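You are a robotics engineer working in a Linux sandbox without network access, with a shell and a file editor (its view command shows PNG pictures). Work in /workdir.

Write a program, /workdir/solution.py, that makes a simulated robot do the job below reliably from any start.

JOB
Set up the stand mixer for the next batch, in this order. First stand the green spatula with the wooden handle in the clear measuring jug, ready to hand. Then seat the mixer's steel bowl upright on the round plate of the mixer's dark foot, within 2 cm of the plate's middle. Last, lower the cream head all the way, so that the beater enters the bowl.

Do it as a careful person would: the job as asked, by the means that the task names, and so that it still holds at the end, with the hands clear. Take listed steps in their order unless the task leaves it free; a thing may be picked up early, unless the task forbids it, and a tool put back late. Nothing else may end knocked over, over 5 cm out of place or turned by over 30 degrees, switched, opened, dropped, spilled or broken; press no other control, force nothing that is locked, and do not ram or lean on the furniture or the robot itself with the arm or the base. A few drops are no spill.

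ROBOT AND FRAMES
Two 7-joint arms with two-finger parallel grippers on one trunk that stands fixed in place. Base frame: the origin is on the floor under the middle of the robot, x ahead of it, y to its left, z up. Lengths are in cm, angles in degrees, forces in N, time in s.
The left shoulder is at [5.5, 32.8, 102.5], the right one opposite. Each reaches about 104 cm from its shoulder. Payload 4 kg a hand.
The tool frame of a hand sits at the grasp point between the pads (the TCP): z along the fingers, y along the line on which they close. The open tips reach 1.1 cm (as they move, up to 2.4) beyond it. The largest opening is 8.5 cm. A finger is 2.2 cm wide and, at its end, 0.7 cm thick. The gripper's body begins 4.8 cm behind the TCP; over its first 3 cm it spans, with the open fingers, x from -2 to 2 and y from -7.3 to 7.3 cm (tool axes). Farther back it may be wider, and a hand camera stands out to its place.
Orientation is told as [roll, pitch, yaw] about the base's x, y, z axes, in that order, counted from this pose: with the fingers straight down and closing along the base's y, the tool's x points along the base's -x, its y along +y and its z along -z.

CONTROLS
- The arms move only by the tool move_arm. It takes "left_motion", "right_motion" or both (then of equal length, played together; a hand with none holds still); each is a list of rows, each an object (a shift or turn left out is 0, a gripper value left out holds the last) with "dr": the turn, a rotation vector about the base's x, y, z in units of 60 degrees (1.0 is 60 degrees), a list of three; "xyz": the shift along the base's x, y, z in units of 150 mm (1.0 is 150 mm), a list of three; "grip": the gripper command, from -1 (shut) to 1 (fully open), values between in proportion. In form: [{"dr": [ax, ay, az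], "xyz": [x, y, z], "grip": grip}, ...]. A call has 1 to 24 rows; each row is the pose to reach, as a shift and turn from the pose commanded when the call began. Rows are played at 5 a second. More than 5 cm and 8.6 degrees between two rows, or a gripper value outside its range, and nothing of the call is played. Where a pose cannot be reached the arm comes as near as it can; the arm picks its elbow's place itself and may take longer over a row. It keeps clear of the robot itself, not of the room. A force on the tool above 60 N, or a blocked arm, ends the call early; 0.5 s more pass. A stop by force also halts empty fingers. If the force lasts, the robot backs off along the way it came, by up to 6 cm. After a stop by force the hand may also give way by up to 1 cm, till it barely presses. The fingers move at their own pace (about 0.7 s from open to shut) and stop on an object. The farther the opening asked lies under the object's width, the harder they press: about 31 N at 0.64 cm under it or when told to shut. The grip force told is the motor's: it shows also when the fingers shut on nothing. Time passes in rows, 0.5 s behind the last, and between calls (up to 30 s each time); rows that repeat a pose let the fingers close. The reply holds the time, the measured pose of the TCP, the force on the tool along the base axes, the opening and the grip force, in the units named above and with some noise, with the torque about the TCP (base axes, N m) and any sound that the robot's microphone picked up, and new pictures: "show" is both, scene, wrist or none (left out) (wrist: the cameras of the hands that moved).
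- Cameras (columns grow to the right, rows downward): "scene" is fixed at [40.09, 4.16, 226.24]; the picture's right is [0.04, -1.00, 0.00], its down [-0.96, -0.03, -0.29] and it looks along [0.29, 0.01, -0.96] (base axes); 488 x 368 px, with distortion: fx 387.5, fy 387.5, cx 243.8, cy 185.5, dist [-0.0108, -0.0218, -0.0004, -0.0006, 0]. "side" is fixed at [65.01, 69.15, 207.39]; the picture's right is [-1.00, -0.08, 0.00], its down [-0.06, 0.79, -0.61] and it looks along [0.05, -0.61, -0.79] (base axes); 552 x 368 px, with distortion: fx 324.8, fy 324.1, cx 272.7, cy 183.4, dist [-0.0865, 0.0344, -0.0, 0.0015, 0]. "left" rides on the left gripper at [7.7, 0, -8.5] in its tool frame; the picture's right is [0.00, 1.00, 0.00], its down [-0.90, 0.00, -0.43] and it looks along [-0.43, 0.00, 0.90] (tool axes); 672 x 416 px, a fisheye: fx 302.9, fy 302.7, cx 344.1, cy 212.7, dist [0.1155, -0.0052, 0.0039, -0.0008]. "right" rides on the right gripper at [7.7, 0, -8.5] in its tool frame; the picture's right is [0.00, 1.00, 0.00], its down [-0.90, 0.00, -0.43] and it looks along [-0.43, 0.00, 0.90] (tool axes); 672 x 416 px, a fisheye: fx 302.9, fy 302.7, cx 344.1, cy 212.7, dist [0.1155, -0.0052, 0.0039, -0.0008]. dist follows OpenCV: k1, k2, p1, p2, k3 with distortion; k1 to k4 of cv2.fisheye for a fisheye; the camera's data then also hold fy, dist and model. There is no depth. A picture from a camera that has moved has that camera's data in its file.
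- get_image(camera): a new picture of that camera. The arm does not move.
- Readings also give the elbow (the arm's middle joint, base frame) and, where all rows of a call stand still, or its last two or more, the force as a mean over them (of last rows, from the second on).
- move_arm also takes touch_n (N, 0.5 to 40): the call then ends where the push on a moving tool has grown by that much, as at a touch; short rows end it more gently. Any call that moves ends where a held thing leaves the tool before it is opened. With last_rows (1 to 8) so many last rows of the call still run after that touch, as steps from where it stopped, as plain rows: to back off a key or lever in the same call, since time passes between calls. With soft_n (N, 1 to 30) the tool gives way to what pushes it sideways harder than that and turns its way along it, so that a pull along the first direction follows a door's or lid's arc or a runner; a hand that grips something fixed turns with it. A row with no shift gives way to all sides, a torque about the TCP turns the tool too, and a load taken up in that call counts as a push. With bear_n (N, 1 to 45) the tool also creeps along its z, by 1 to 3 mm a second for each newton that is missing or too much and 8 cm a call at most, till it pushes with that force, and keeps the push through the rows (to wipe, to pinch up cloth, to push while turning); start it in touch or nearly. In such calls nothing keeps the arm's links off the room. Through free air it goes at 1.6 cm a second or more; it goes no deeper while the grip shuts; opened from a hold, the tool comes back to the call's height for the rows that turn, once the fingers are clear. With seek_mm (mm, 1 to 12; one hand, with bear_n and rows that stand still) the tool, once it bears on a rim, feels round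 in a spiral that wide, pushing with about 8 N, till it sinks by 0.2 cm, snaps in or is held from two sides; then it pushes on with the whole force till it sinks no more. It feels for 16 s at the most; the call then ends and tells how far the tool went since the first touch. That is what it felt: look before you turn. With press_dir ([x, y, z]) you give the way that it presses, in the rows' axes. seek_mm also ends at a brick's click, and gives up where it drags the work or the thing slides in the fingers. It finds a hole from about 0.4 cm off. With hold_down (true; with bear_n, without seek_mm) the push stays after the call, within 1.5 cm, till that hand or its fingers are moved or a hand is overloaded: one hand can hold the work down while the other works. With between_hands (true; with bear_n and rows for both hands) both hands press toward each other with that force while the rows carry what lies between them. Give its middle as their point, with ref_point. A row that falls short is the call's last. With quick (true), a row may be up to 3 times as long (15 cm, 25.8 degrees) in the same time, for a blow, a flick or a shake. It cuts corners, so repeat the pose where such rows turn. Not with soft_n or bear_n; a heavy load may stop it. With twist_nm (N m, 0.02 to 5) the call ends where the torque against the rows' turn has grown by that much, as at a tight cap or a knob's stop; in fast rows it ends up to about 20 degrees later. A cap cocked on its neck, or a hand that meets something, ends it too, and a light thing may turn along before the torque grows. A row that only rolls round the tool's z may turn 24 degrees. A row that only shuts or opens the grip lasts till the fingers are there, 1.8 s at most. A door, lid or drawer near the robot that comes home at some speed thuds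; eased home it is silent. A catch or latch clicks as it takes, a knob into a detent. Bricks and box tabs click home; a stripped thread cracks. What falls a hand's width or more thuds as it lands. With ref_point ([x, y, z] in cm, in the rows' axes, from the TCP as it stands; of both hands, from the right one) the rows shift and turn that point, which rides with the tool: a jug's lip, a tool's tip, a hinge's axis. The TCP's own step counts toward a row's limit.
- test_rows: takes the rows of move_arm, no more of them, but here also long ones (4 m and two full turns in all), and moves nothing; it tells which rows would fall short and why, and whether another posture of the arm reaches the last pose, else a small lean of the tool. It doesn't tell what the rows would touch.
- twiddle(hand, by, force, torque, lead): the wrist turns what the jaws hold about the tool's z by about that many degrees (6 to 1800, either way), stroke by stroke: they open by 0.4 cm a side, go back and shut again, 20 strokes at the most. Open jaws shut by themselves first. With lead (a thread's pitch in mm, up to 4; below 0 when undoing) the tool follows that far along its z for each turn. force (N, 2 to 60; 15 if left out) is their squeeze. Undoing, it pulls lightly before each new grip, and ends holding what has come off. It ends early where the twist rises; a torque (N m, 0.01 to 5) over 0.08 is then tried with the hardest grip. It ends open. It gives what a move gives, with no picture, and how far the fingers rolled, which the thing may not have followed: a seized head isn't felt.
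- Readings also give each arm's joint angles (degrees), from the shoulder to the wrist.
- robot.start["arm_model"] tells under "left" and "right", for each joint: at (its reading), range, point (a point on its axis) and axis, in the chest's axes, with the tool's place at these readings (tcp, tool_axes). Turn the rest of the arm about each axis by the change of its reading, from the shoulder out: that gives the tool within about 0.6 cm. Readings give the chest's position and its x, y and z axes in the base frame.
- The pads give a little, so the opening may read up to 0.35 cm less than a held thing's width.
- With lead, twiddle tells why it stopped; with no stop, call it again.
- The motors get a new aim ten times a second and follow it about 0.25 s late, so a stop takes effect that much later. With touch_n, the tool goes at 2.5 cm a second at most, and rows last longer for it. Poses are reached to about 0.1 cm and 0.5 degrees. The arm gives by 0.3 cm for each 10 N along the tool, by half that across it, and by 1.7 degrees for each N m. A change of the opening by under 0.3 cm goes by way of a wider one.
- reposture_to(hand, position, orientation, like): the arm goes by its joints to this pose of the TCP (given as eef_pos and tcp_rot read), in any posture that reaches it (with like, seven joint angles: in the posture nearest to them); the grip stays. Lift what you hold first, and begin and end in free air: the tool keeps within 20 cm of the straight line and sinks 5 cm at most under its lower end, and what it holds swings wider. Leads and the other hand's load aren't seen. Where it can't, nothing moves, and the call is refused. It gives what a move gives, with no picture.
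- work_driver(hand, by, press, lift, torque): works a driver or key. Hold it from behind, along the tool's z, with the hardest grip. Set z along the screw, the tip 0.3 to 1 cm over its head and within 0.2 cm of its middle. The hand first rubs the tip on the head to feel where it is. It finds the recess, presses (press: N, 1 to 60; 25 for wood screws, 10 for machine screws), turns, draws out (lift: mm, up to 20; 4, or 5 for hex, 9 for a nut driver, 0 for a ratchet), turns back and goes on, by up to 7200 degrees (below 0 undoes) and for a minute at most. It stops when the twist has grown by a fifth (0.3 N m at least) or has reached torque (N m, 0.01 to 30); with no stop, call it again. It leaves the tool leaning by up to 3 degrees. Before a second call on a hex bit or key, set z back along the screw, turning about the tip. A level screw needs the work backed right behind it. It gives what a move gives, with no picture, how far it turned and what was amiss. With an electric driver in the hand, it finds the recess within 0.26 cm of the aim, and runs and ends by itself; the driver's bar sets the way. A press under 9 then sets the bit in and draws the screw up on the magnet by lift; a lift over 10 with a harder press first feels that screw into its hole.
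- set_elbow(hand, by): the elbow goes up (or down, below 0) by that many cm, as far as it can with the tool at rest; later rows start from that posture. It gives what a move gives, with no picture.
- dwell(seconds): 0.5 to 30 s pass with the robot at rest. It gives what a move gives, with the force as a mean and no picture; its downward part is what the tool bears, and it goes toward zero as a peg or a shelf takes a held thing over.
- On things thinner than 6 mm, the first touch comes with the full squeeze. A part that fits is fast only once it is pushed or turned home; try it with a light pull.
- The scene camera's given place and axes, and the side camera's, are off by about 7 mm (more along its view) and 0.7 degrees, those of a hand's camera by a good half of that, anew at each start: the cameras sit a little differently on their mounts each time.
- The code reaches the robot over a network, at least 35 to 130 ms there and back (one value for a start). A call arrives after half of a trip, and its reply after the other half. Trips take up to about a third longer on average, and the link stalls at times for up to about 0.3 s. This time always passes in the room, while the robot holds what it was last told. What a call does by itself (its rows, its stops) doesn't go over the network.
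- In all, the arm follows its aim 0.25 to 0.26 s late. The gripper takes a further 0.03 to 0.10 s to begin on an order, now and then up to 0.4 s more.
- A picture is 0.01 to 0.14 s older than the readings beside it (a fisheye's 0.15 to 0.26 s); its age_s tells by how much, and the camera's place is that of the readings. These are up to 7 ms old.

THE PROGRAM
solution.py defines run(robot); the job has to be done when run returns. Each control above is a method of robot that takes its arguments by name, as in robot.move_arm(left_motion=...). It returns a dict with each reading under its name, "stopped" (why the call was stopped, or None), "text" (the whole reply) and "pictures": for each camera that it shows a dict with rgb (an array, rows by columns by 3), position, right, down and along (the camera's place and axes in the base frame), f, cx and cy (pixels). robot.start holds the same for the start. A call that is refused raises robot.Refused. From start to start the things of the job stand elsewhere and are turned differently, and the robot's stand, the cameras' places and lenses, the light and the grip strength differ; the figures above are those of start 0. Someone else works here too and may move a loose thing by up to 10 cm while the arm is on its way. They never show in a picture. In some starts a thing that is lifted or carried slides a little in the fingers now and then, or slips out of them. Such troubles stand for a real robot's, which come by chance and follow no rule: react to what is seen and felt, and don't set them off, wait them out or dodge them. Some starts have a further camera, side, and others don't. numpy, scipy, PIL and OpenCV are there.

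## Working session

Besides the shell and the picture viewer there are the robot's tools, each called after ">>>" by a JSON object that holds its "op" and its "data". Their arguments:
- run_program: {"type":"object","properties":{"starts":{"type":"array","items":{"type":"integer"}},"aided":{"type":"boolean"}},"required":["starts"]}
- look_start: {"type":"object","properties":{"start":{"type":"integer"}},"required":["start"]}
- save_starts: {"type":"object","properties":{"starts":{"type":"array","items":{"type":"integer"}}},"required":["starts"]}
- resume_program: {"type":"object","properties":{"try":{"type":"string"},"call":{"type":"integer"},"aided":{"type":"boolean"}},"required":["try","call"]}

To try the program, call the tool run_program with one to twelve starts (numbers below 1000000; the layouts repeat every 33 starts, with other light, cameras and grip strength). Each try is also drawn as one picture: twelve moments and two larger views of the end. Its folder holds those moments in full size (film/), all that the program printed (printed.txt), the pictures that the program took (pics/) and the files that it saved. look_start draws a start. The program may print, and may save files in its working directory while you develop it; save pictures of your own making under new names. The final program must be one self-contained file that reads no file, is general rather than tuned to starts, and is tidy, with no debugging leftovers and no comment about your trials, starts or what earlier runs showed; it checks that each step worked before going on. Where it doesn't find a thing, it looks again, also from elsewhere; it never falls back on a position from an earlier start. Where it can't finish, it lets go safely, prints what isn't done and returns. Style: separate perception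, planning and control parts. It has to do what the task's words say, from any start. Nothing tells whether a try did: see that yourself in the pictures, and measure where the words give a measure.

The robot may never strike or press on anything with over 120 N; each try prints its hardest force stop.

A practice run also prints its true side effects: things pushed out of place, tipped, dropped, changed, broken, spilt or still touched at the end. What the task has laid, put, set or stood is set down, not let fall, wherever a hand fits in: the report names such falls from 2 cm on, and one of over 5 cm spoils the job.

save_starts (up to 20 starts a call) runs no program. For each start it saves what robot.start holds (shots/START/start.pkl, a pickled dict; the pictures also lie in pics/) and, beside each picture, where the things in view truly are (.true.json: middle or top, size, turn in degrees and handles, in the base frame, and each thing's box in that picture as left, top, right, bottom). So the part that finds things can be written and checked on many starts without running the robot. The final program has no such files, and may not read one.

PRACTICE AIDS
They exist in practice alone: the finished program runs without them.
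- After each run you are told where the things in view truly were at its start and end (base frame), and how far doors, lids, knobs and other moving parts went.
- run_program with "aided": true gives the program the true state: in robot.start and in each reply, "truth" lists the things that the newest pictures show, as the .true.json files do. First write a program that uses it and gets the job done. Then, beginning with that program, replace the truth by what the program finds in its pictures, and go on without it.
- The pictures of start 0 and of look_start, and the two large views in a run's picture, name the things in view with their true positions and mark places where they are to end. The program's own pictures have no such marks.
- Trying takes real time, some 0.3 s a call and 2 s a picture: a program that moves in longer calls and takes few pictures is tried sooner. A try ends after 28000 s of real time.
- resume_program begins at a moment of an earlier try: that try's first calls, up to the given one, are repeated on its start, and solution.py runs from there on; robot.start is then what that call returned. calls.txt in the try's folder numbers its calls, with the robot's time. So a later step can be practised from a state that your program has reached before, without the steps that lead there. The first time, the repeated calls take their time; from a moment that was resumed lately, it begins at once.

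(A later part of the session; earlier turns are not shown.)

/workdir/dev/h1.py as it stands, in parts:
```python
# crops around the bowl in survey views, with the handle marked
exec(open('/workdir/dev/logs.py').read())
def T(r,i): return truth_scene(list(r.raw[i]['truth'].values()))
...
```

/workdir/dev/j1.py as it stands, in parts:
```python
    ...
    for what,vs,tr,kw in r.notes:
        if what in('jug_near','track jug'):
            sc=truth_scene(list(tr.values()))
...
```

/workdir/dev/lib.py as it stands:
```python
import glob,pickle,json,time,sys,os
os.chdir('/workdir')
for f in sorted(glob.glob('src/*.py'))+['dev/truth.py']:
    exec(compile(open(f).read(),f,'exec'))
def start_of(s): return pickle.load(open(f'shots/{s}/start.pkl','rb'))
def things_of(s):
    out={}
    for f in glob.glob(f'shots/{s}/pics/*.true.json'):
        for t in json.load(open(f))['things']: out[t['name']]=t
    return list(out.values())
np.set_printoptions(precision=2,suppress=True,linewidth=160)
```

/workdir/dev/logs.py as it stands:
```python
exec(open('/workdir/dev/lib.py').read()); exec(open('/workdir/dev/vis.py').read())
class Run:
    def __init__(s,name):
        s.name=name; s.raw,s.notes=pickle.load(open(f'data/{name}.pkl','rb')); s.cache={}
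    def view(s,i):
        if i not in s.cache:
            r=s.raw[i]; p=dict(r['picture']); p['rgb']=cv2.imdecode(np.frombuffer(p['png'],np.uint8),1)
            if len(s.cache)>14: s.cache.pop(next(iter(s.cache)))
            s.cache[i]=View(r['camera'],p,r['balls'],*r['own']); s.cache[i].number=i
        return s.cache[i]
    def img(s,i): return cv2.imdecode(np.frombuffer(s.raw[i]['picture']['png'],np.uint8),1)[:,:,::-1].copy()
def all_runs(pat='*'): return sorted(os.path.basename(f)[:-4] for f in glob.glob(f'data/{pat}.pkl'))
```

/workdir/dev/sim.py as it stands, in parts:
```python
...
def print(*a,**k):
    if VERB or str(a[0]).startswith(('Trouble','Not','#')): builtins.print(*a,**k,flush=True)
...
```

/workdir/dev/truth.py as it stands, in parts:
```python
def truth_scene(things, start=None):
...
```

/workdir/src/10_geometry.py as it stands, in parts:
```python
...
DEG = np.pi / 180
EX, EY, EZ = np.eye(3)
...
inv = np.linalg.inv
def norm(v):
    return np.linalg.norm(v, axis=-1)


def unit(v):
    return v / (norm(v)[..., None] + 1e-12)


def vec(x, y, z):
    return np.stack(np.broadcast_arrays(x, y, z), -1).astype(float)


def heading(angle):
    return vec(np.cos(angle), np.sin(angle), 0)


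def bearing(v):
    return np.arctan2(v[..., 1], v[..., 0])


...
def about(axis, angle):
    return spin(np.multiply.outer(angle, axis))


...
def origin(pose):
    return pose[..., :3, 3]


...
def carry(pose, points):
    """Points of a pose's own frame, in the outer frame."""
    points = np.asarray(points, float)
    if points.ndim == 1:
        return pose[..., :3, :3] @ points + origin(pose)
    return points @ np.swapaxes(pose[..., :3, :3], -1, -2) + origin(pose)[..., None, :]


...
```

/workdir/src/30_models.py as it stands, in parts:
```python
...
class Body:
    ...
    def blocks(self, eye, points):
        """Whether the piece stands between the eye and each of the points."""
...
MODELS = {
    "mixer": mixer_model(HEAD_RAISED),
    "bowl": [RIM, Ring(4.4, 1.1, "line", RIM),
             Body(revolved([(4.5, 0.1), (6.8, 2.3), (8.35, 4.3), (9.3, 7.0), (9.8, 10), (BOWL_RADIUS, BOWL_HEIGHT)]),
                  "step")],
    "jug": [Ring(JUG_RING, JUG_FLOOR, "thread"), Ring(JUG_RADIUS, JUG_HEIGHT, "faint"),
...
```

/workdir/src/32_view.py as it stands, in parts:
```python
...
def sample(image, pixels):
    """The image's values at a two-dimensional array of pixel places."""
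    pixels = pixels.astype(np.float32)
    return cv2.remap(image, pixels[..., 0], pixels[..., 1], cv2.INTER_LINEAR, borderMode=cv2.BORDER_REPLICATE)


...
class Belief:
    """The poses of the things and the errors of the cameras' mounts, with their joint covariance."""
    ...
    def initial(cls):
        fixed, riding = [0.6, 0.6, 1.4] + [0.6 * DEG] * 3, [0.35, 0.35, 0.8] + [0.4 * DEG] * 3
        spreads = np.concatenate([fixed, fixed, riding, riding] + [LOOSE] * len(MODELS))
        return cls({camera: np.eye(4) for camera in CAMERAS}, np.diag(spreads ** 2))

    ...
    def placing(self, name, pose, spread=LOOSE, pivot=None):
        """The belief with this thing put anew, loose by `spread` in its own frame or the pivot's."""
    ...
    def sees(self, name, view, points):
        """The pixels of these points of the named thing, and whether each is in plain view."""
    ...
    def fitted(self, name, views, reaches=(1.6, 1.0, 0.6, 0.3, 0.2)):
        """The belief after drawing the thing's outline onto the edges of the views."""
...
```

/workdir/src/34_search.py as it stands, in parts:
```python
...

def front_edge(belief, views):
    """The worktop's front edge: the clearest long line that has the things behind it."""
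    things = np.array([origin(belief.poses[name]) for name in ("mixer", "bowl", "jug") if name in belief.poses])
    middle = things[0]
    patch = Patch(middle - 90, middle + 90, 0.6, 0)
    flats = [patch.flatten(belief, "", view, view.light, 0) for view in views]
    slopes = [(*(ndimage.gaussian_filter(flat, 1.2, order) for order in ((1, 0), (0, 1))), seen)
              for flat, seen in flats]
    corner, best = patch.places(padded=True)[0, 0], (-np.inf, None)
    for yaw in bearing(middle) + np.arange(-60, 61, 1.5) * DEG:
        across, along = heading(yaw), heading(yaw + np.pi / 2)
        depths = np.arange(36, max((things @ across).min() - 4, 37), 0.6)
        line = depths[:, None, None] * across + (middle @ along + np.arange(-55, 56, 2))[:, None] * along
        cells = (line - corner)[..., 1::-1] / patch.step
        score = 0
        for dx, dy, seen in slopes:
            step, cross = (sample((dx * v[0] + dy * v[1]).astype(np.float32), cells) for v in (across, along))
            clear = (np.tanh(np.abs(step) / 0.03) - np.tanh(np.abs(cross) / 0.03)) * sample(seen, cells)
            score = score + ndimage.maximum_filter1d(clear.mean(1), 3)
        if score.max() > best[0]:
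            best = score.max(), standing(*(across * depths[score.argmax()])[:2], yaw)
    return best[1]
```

View /workdir/dev/t.png

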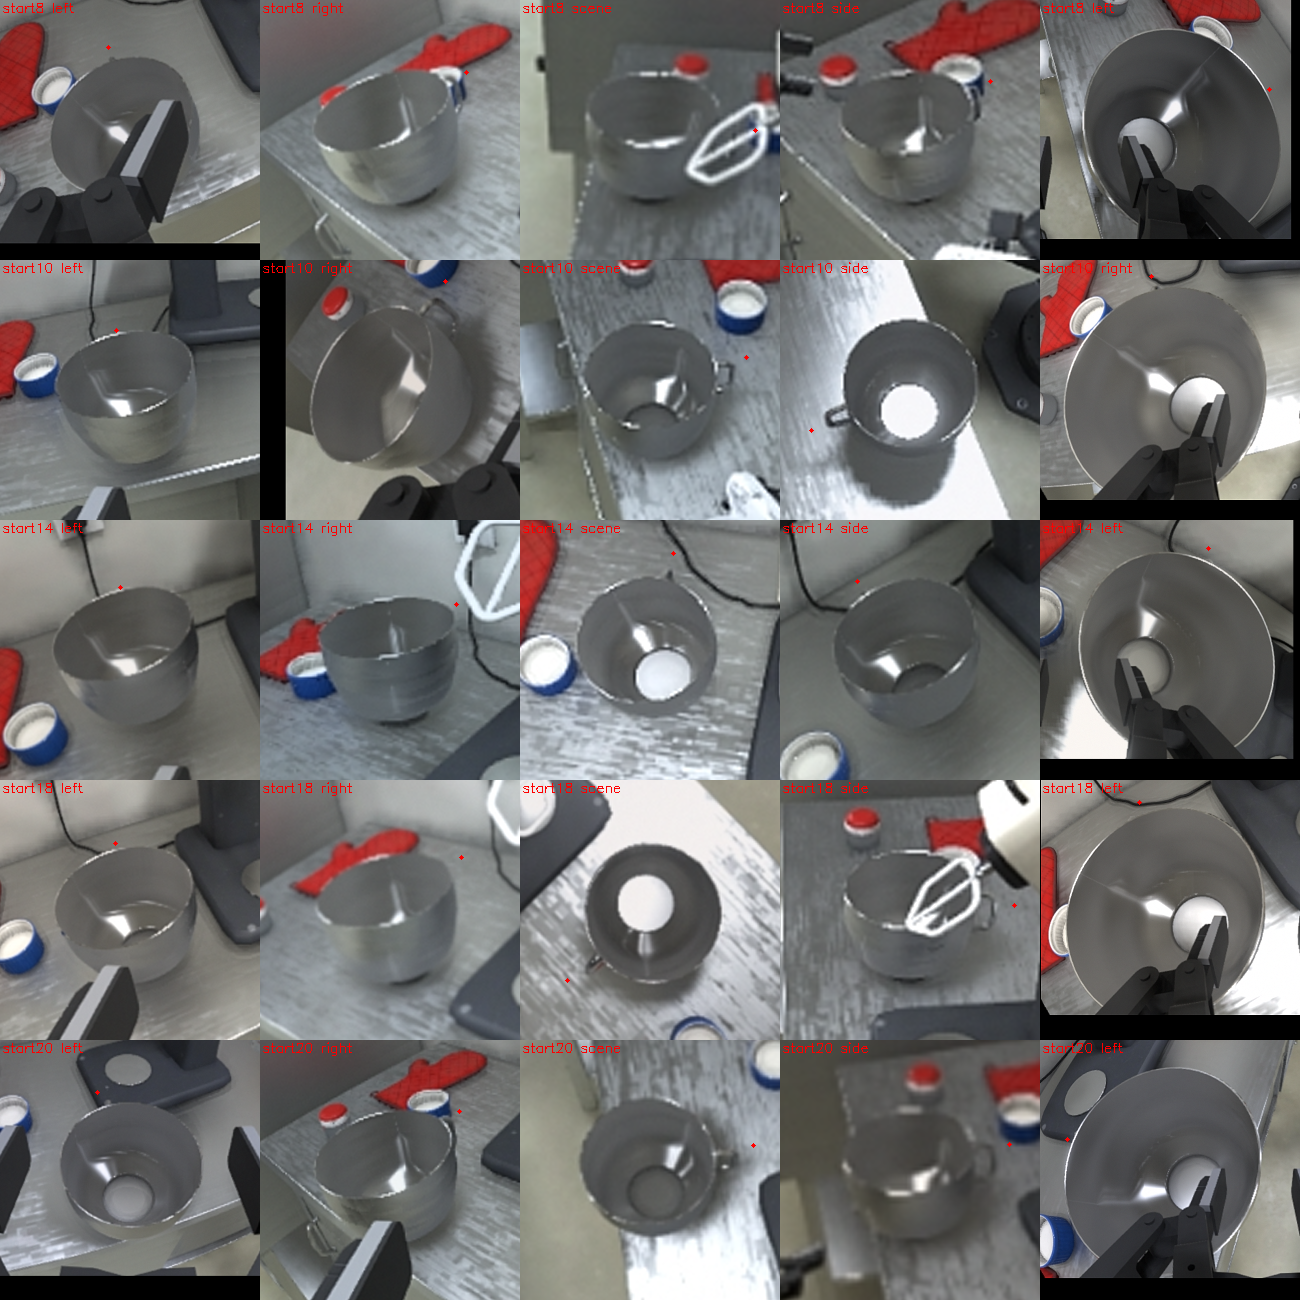

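```bash
cd /workdir; cat > dev/h2.py <<'E'
exec(open('/workdir/dev/logs.py').read())
def T(r,i): return truth_scene(list(r.raw[i]['truth'].values()))
rr,zz=np.meshgrid(np.arange(3,17,.1),np.arange(17,-1,-.1))
acc={n:[0,0] for n in('bowl','jug')}; tl=[]
for name in all_runs('011*')+all_runs('009*'):
    r=Run(name); n1=[n for n in r.notes if len(n[1])>=4]; vs=r.notes[1][1]; sc=T(r,vs[-1]); views=[r.view(i) for i in vs]
    near=[r.view(i) for n in r.notes if n[0]=='jug_near' for i in n[1]]
    b=Belief.initial()
    for n in('mixer','bowl','spatula'): b=b.placing(n,getattr(sc,n)).fitted(n,views)
    b=b.placing('jug',sc.jug@about(EZ,sc.jug_handles[0])).fitted('jug',views+near)
    for n in acc:
        p=b.poses[n]
        for v in views+near[:1]:
            eye=b.eye(v); ray=unit(carry(inv(p),origin(eye))-vec(11,0,9))
            if abs(ray[1])<.45: continue
            pts=carry(p,vec(rr,0,zz).reshape(-1,3)).reshape(rr.shape+(3,)); px,seen=b.sees(n,v,pts)
            f=sample(v.light,px); d=np.abs(cv2.GaussianBlur(f,(0,0),2)-cv2.GaussianBlur(f,(0,0),6))
            acc[n][0]+=np.tanh(d/.03)*seen; acc[n][1]+=seen
            if n=='jug' and v in near[:1]: tl.append(np.clip((f-f.mean())*400+128,0,255).astype(np.uint8))
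ims=[]
for n in acc:
    m=acc[n][0]/(acc[n][1]+1); im=cv2.cvtColor(cv2.resize(np.clip(m/m.max()*255,0,255).astype(np.uint8),None,fx=4,fy=4),cv2.COLOR_GRAY2BGR)
    for x in range(4,17,2): cv2.putText(im,str(x),(int((x-3)*40)-5,12),0,.4,(0,0,255),1); im[15:22,int((x-3)*40)]=(0,0,255)
    for z in range(0,17,2): cv2.putText(im,str(z),(0,int((17-z)*40)+4),0,.4,(0,0,255),1)
    ims.append(im)
top=np.hstack(ims); tl=(tl+[tl[0]*0]*16)[:16]; bot=cv2.cvtColor(np.vstack([np.hstack(tl[:8]),np.hstack(tl[8:])]),cv2.COLOR_GRAY2BGR)
cv2.imwrite('dev/t.png',np.vstack([top,bot]))
E
OMP_NUM_THREADS=1 python3 dev/h2.py
```

```text
Traceback (most recent call last):
  File "/workdir/dev/h2.py", line 26, in <module>
    top=np.hstack(ims); tl=(tl+[tl[0]*0]*16)[:16]; bot=cv2.cvtColor(np.vstack([np.hstack(tl[:8]),np.hstack(tl[8:])]),cv2.COLOR_GRAY2BGR)
                                ~~^^^
IndexError: list index out of range
```

View /workdir/dev/t.png

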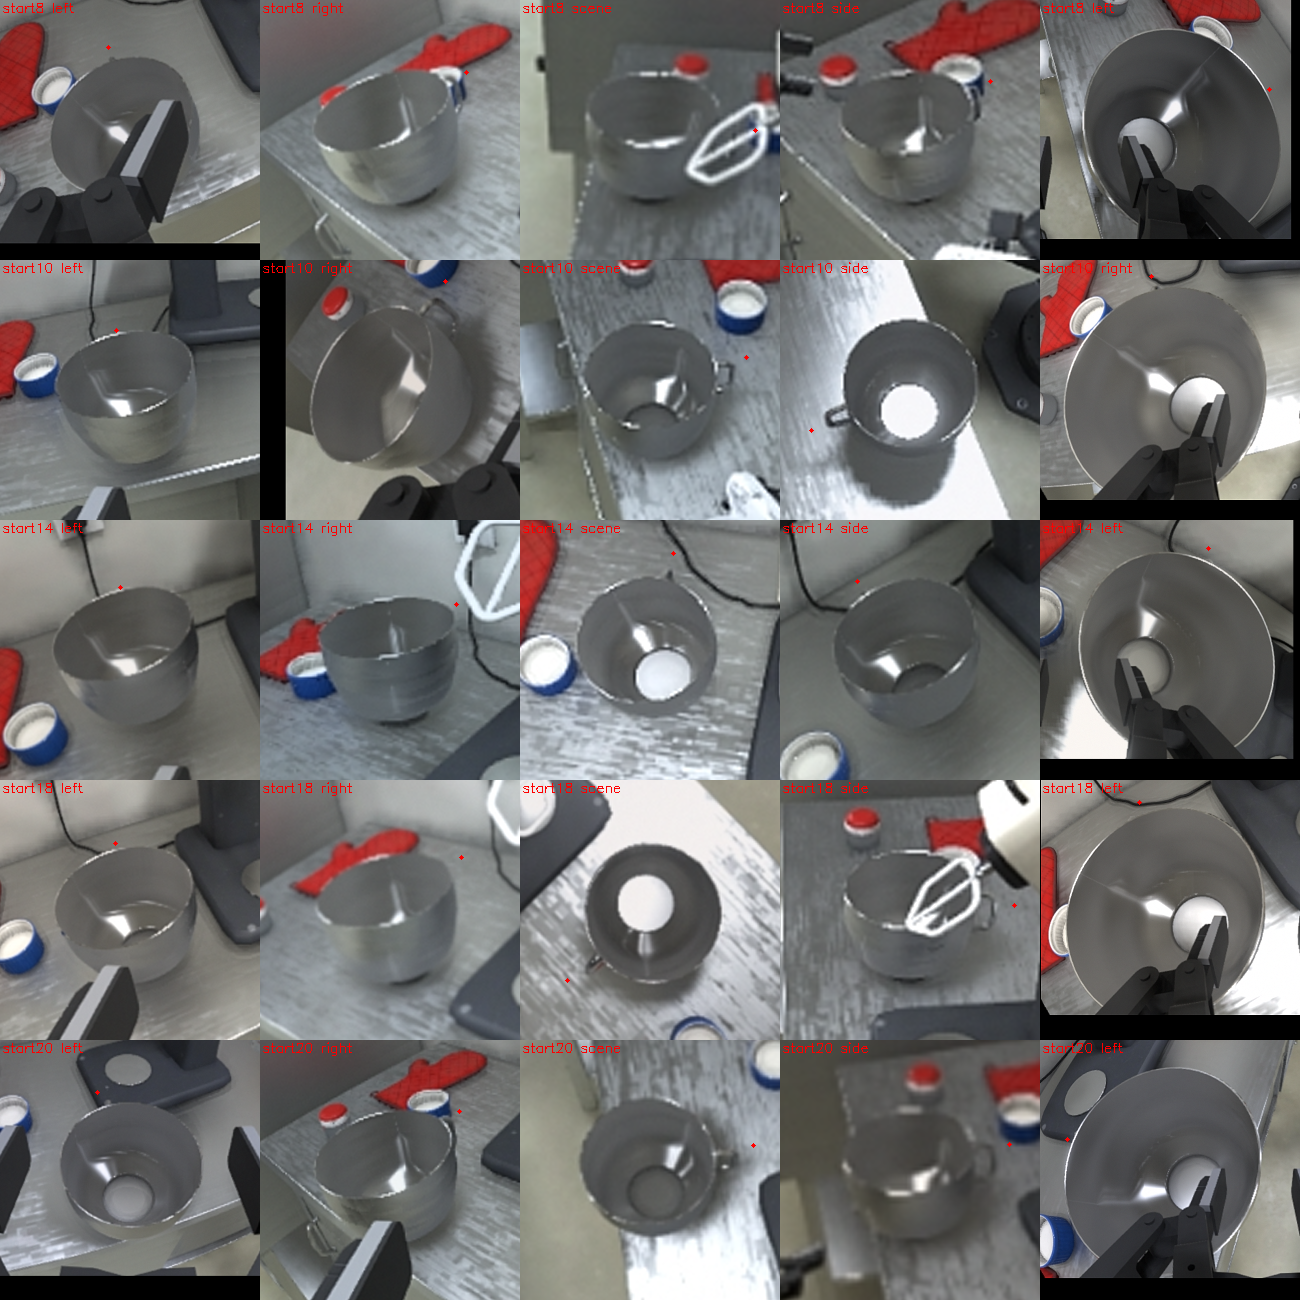

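```bash
cd /workdir; sed -i 's/if abs(ray\[1\])<.45: continue/if abs(ray[1])<.25: continue/; s/tl=(tl+\[tl\[0\]\*0\]\*16)/tl=(tl+[np.zeros(rr.shape,np.uint8)]*16)/' dev/h2.py; OMP_NUM_THREADS=1 python3 dev/h2.py && echo ok
```

```text
ok
```

View /workdir/dev/t.png

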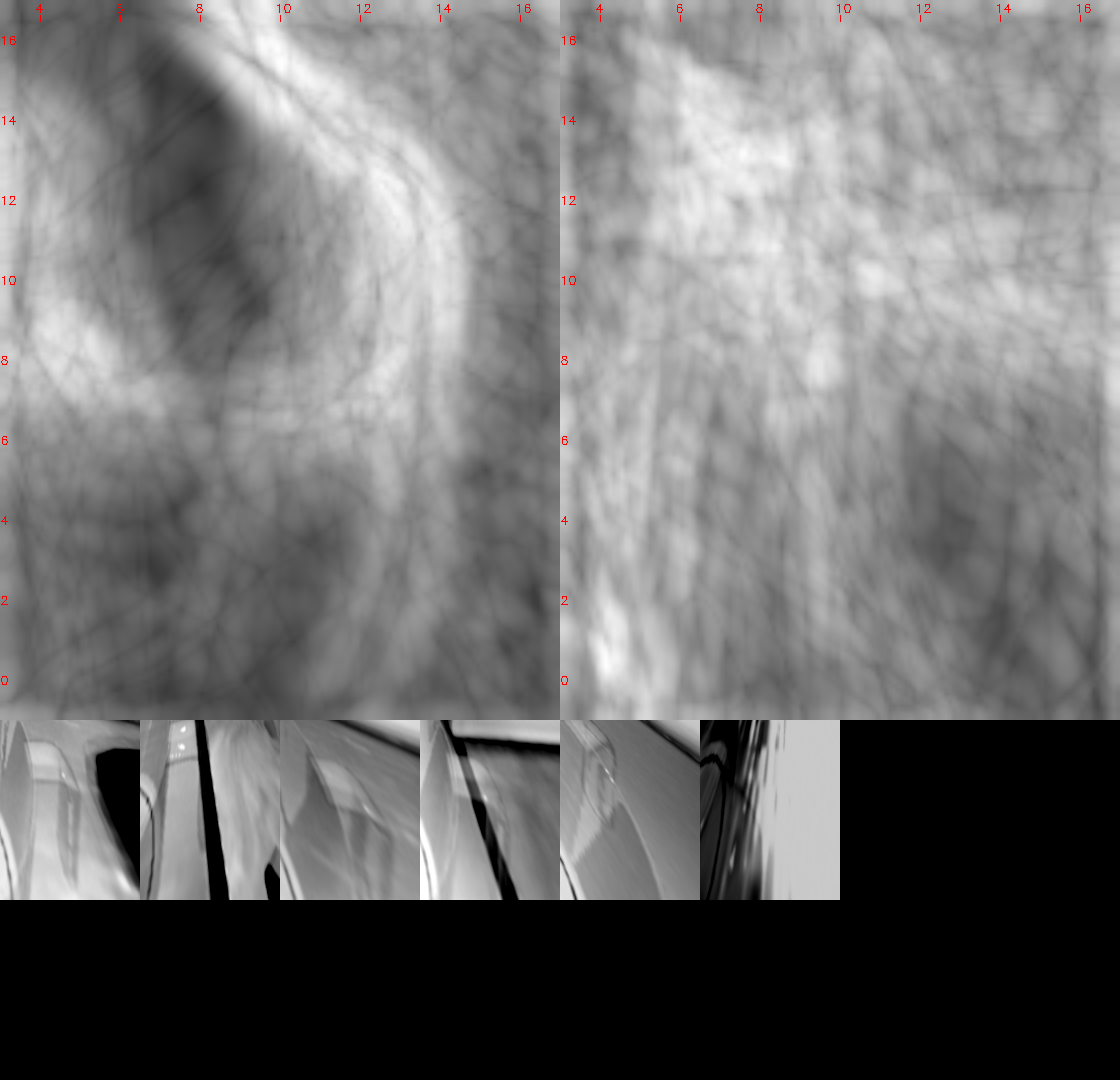

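```bash
cd /workdir; python3 - <<'E'
p='src/34_search.py'; s=open(p).read()
new='''TURNS = np.arange(-180, 180, 2) * DEG
BOWL_HANDLE = vec([10.8, 11.8, 12.7, 13.2, 13.3, 13.3, 13.1, 12.4, 11.4, 10.4], 0,
                  [12.9, 12.9, 12.4, 11.4, 10.3, 9.2, 8.0, 7.1, 6.9, 6.9])


def handle_votes(belief, views):
    """For each further turn of the bowl, how much the views speak for or against its thin handle being there."""
    bowl, votes = belief.poses["bowl"], 0
    local = carry(about(EZ, TURNS), BOWL_HANDLE)
    for view in views:
        eye = carry(inv(bowl), origin(belief.eye(view)))
        pixels, seen = belief.sees("bowl", view, carry(bowl, local))
        seen[seen] = ~MODELS["bowl"][-1].blocks(eye, local[seen] - 0.8 * heading(bearing(local[seen])))
        across = unit(np.gradient(pixels, axis=1))[..., ::-1] * [-1, 1] * max(2, view.picture["f"] / norm(eye))
        one, two = (sample(view.light, pixels + side * across) - sample(view.light, pixels) for side in (-1, 1))
        bar = np.tanh(np.minimum(np.abs(one), np.abs(two)) * (one * two > 0) / 0.12)
        votes = votes + ndimage.maximum_filter1d(((bar - 0.25) * seen).mean(1), 3, mode="wrap")
    return votes


def front_edge('''
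s=s.replace("def front_edge(",new); open(p,'w').write(s)
E
cat > dev/h3.py <<'E'
exec(open('/workdir/dev/logs.py').read())
def T(r,i): return truth_scene(list(r.raw[i]['truth'].values()))
for name in all_runs(sys.argv[1]):
    r=Run(name); vs=r.notes[1][1]; sc=T(r,vs[-1]); views=[r.view(i) for i in vs]
    b=Belief.initial()
    for n in('mixer','bowl','spatula'): b=b.placing(n,getattr(sc,n)).fitted(n,views)
    out=name
    for vv in (views,[v for v in views if v.camera!='side']):
        e=handle_votes(b,vv); far=np.abs(TURNS)>25*DEG
        out+='   true %.2f at %4.0f  false %.2f at %4.0f'%(e[~far].max(),TURNS[~far][e[~far].argmax()]/DEG,e[far].max(),TURNS[far][e[far].argmax()]/DEG)
    print(out,flush=True)
E
export OMP_NUM_THREADS=1; (python3 dev/h3.py '011*' > /tmp/a.txt &  python3 dev/h3.py '0[01][089]*' > /tmp/b.txt; wait); cat /tmp/a.txt /tmp/b.txt
```

```text
011_start10   true 1.55 at   -2  false 0.00 at   58   true 0.81 at   -2  false 0.22 at   58
011_start14   true 0.29 at    2  false 0.11 at  -30   true 0.14 at    0  false 0.12 at  -30
011_start15   true 0.40 at    2  false 0.13 at  106   true 0.27 at   -2  false 0.13 at -116
011_start16   true 0.45 at    0  false 0.26 at   86   true 0.31 at    0  false 0.39 at   86
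011_start17   true 0.55 at   -2  false -0.01 at   50   true 0.35 at   -2  false 0.21 at   46
011_start18   true 0.22 at    2  false 0.08 at  120   true 0.06 at    2  false 0.11 at  -60
011_start19   true 0.31 at    0  false 0.43 at  108   true 0.23 at    0  false 0.43 at  108
011_start20   true 1.00 at   -2  false 0.27 at  120   true 0.68 at   -2  false 0.21 at  120
011_start21   true 0.65 at    8  false 0.21 at  106   true 0.40 at    8  false 0.21 at  106
011_start22   true 0.63 at    2  false 0.23 at   96   true 0.29 at    2  false 0.23 at   96
011_start8   true 0.29 at   -8  false 0.06 at   48   true 0.28 at   -8  false 0.09 at  -28
011_start9   true 0.50 at    4  false 0.11 at   78   true 0.18 at   -2  false 0.11 at   78
008_start0   true 0.47 at   -2  false -0.10 at -108   true 0.20 at   -2  false 0.09 at   66
009_start1   true 0.35 at    0  false 0.41 at -104   true 0.26 at    0  false 0.45 at -104
009_start2   true 0.52 at    0  false 0.22 at  122   true 0.25 at    2  false 0.31 at  112
009_start3   true 0.18 at   -2  false 0.33 at  112   true 0.18 at   -2  false 0.19 at  112
009_start4   true 0.22 at   -2  false 0.26 at  -60   true 0.22 at   -2  false 0.31 at  -60
009_start5   true 0.26 at   -4  false 0.38 at  -74   true 0.26 at   -4  false 0.18 at   94
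009_start6   true 0.94 at   -2  false -0.00 at -132   true 0.59 at   -2  false 0.09 at -132
010_start10   true 1.58 at   -4  false -0.02 at   58   true 0.83 at   -4  false 0.20 at   58
010_start11   true 0.28 at   -6  false 0.19 at  -30   true 0.18 at   -6  false 0.18 at  108
010_start12   true 0.77 at   -6  false 0.24 at   32   true 0.52 at   -6  false 0.17 at   32
010_start13   true 0.34 at   -4  false 0.05 at  -64   true 0.17 at   -4  false 0.21 at   66
010_start14   true 0.25 at    2  false 0.13 at  -30   true 0.11 at    0  false 0.15 at  -30
010_start7   true 0.49 at   -2  false 0.20 at -108   true 0.26 at   -2  false 0.27 at  116
010_start8   true 0.39 at   -2  false 0.14 at -138   true 0.29 at  -10  false 0.19 at -138
010_start9   true 0.72 at    4  false 0.03 at  100   true 0.40 at    2  false 0.03 at  100
```

```bash
cd /workdir; python3 - <<'E'
p='src/34_search.py'; s=open(p).read()
old="        seen[seen] = ~MODELS[\"bowl\"][-1].blocks(eye, local[seen] - 0.8 * heading(bearing(local[seen])))\n"
new="""        inner = local[seen] - 1.2 * heading(bearing(local[seen]))
        seen[seen] = ~MODELS["bowl"][-1].blocks(eye, 2 * inner - eye)
"""
assert old in s; s=s.replace(old,new); open(p,'w').write(s)
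E
export OMP_NUM_THREADS=1; (python3 dev/h3.py '011*' > /tmp/a.txt &  python3 dev/h3.py '0[01][089]*' > /tmp/b.txt; wait); cat /tmp/a.txt /tmp/b.txt
```

```text
011_start10   true 1.30 at   -2  false -0.02 at  162   true 0.71 at   -2  false 0.13 at   60
011_start14   true 0.21 at    0  false 0.15 at  -30   true 0.14 at    0  false 0.15 at  -30
011_start15   true 0.45 at    2  false 0.30 at -116   true 0.30 at   -4  false 0.30 at -116
011_start16   true 0.39 at    2  false 0.31 at   86   true 0.31 at    0  false 0.39 at   86
011_start17   true 0.33 at   -2  false 0.05 at   66   true 0.21 at   -2  false 0.23 at   66
011_start18   true 0.24 at    2  false 0.14 at  124   true 0.05 at    2  false 0.14 at  124
011_start19   true 0.29 at    0  false 0.40 at  124   true 0.18 at    0  false 0.37 at  124
011_start20   true 0.61 at   -2  false 0.22 at  120   true 0.27 at   -2  false 0.22 at  120
011_start21   true 0.46 at    6  false 0.32 at -104   true 0.26 at    6  false 0.35 at -104
011_start22   true 0.62 at    2  false 0.25 at  118   true 0.29 at    2  false 0.25 at  118
011_start8   true 0.33 at   -8  false 0.13 at -140   true 0.34 at   -8  false 0.13 at -140
011_start9   true 0.47 at    4  false 0.16 at   78   true 0.08 at    4  false 0.16 at   78
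008_start0   true 0.28 at   -2  false 0.03 at -160   true 0.13 at   -2  false 0.16 at -154
009_start1   true 0.25 at    0  false 0.50 at -102   true 0.15 at    0  false 0.54 at -102
009_start2   true 0.34 at    0  false 0.28 at  122   true 0.13 at    0  false 0.31 at  112
009_start3   true 0.16 at   -2  false 0.33 at  112   true 0.16 at   -2  false 0.21 at  112
009_start4   true 0.22 at   -2  false 0.20 at  122   true 0.22 at   -2  false 0.27 at  -58
009_start5   true 0.27 at   -4  false 0.28 at  -74   true 0.27 at   -4  false 0.26 at   94
009_start6   true 0.59 at    0  false 0.20 at -132   true 0.51 at   -2  false 0.20 at -132
010_start10   true 1.36 at   -4  false -0.01 at  166   true 0.76 at   -4  false 0.09 at  140
010_start11   true 0.25 at   -6  false 0.22 at  -70   true 0.13 at   -6  false 0.16 at  -70
010_start12   true 0.70 at   -6  false 0.16 at   28   true 0.45 at   -6  false 0.17 at  -78
010_start13   true 0.27 at   -4  false 0.07 at  118   true 0.18 at   -4  false 0.21 at   86
010_start14   true 0.17 at   -2  false 0.17 at  -30   true 0.10 at   -2  false 0.17 at  -30
010_start7   true 0.52 at   -2  false 0.22 at  168   true 0.28 at   -2  false 0.29 at  118
010_start8   true 0.36 at   -2  false 0.19 at -138   true 0.34 at   -6  false 0.19 at -138
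010_start9   true 0.49 at    4  false 0.03 at  100   true 0.18 at    0  false 0.03 at  -28
```

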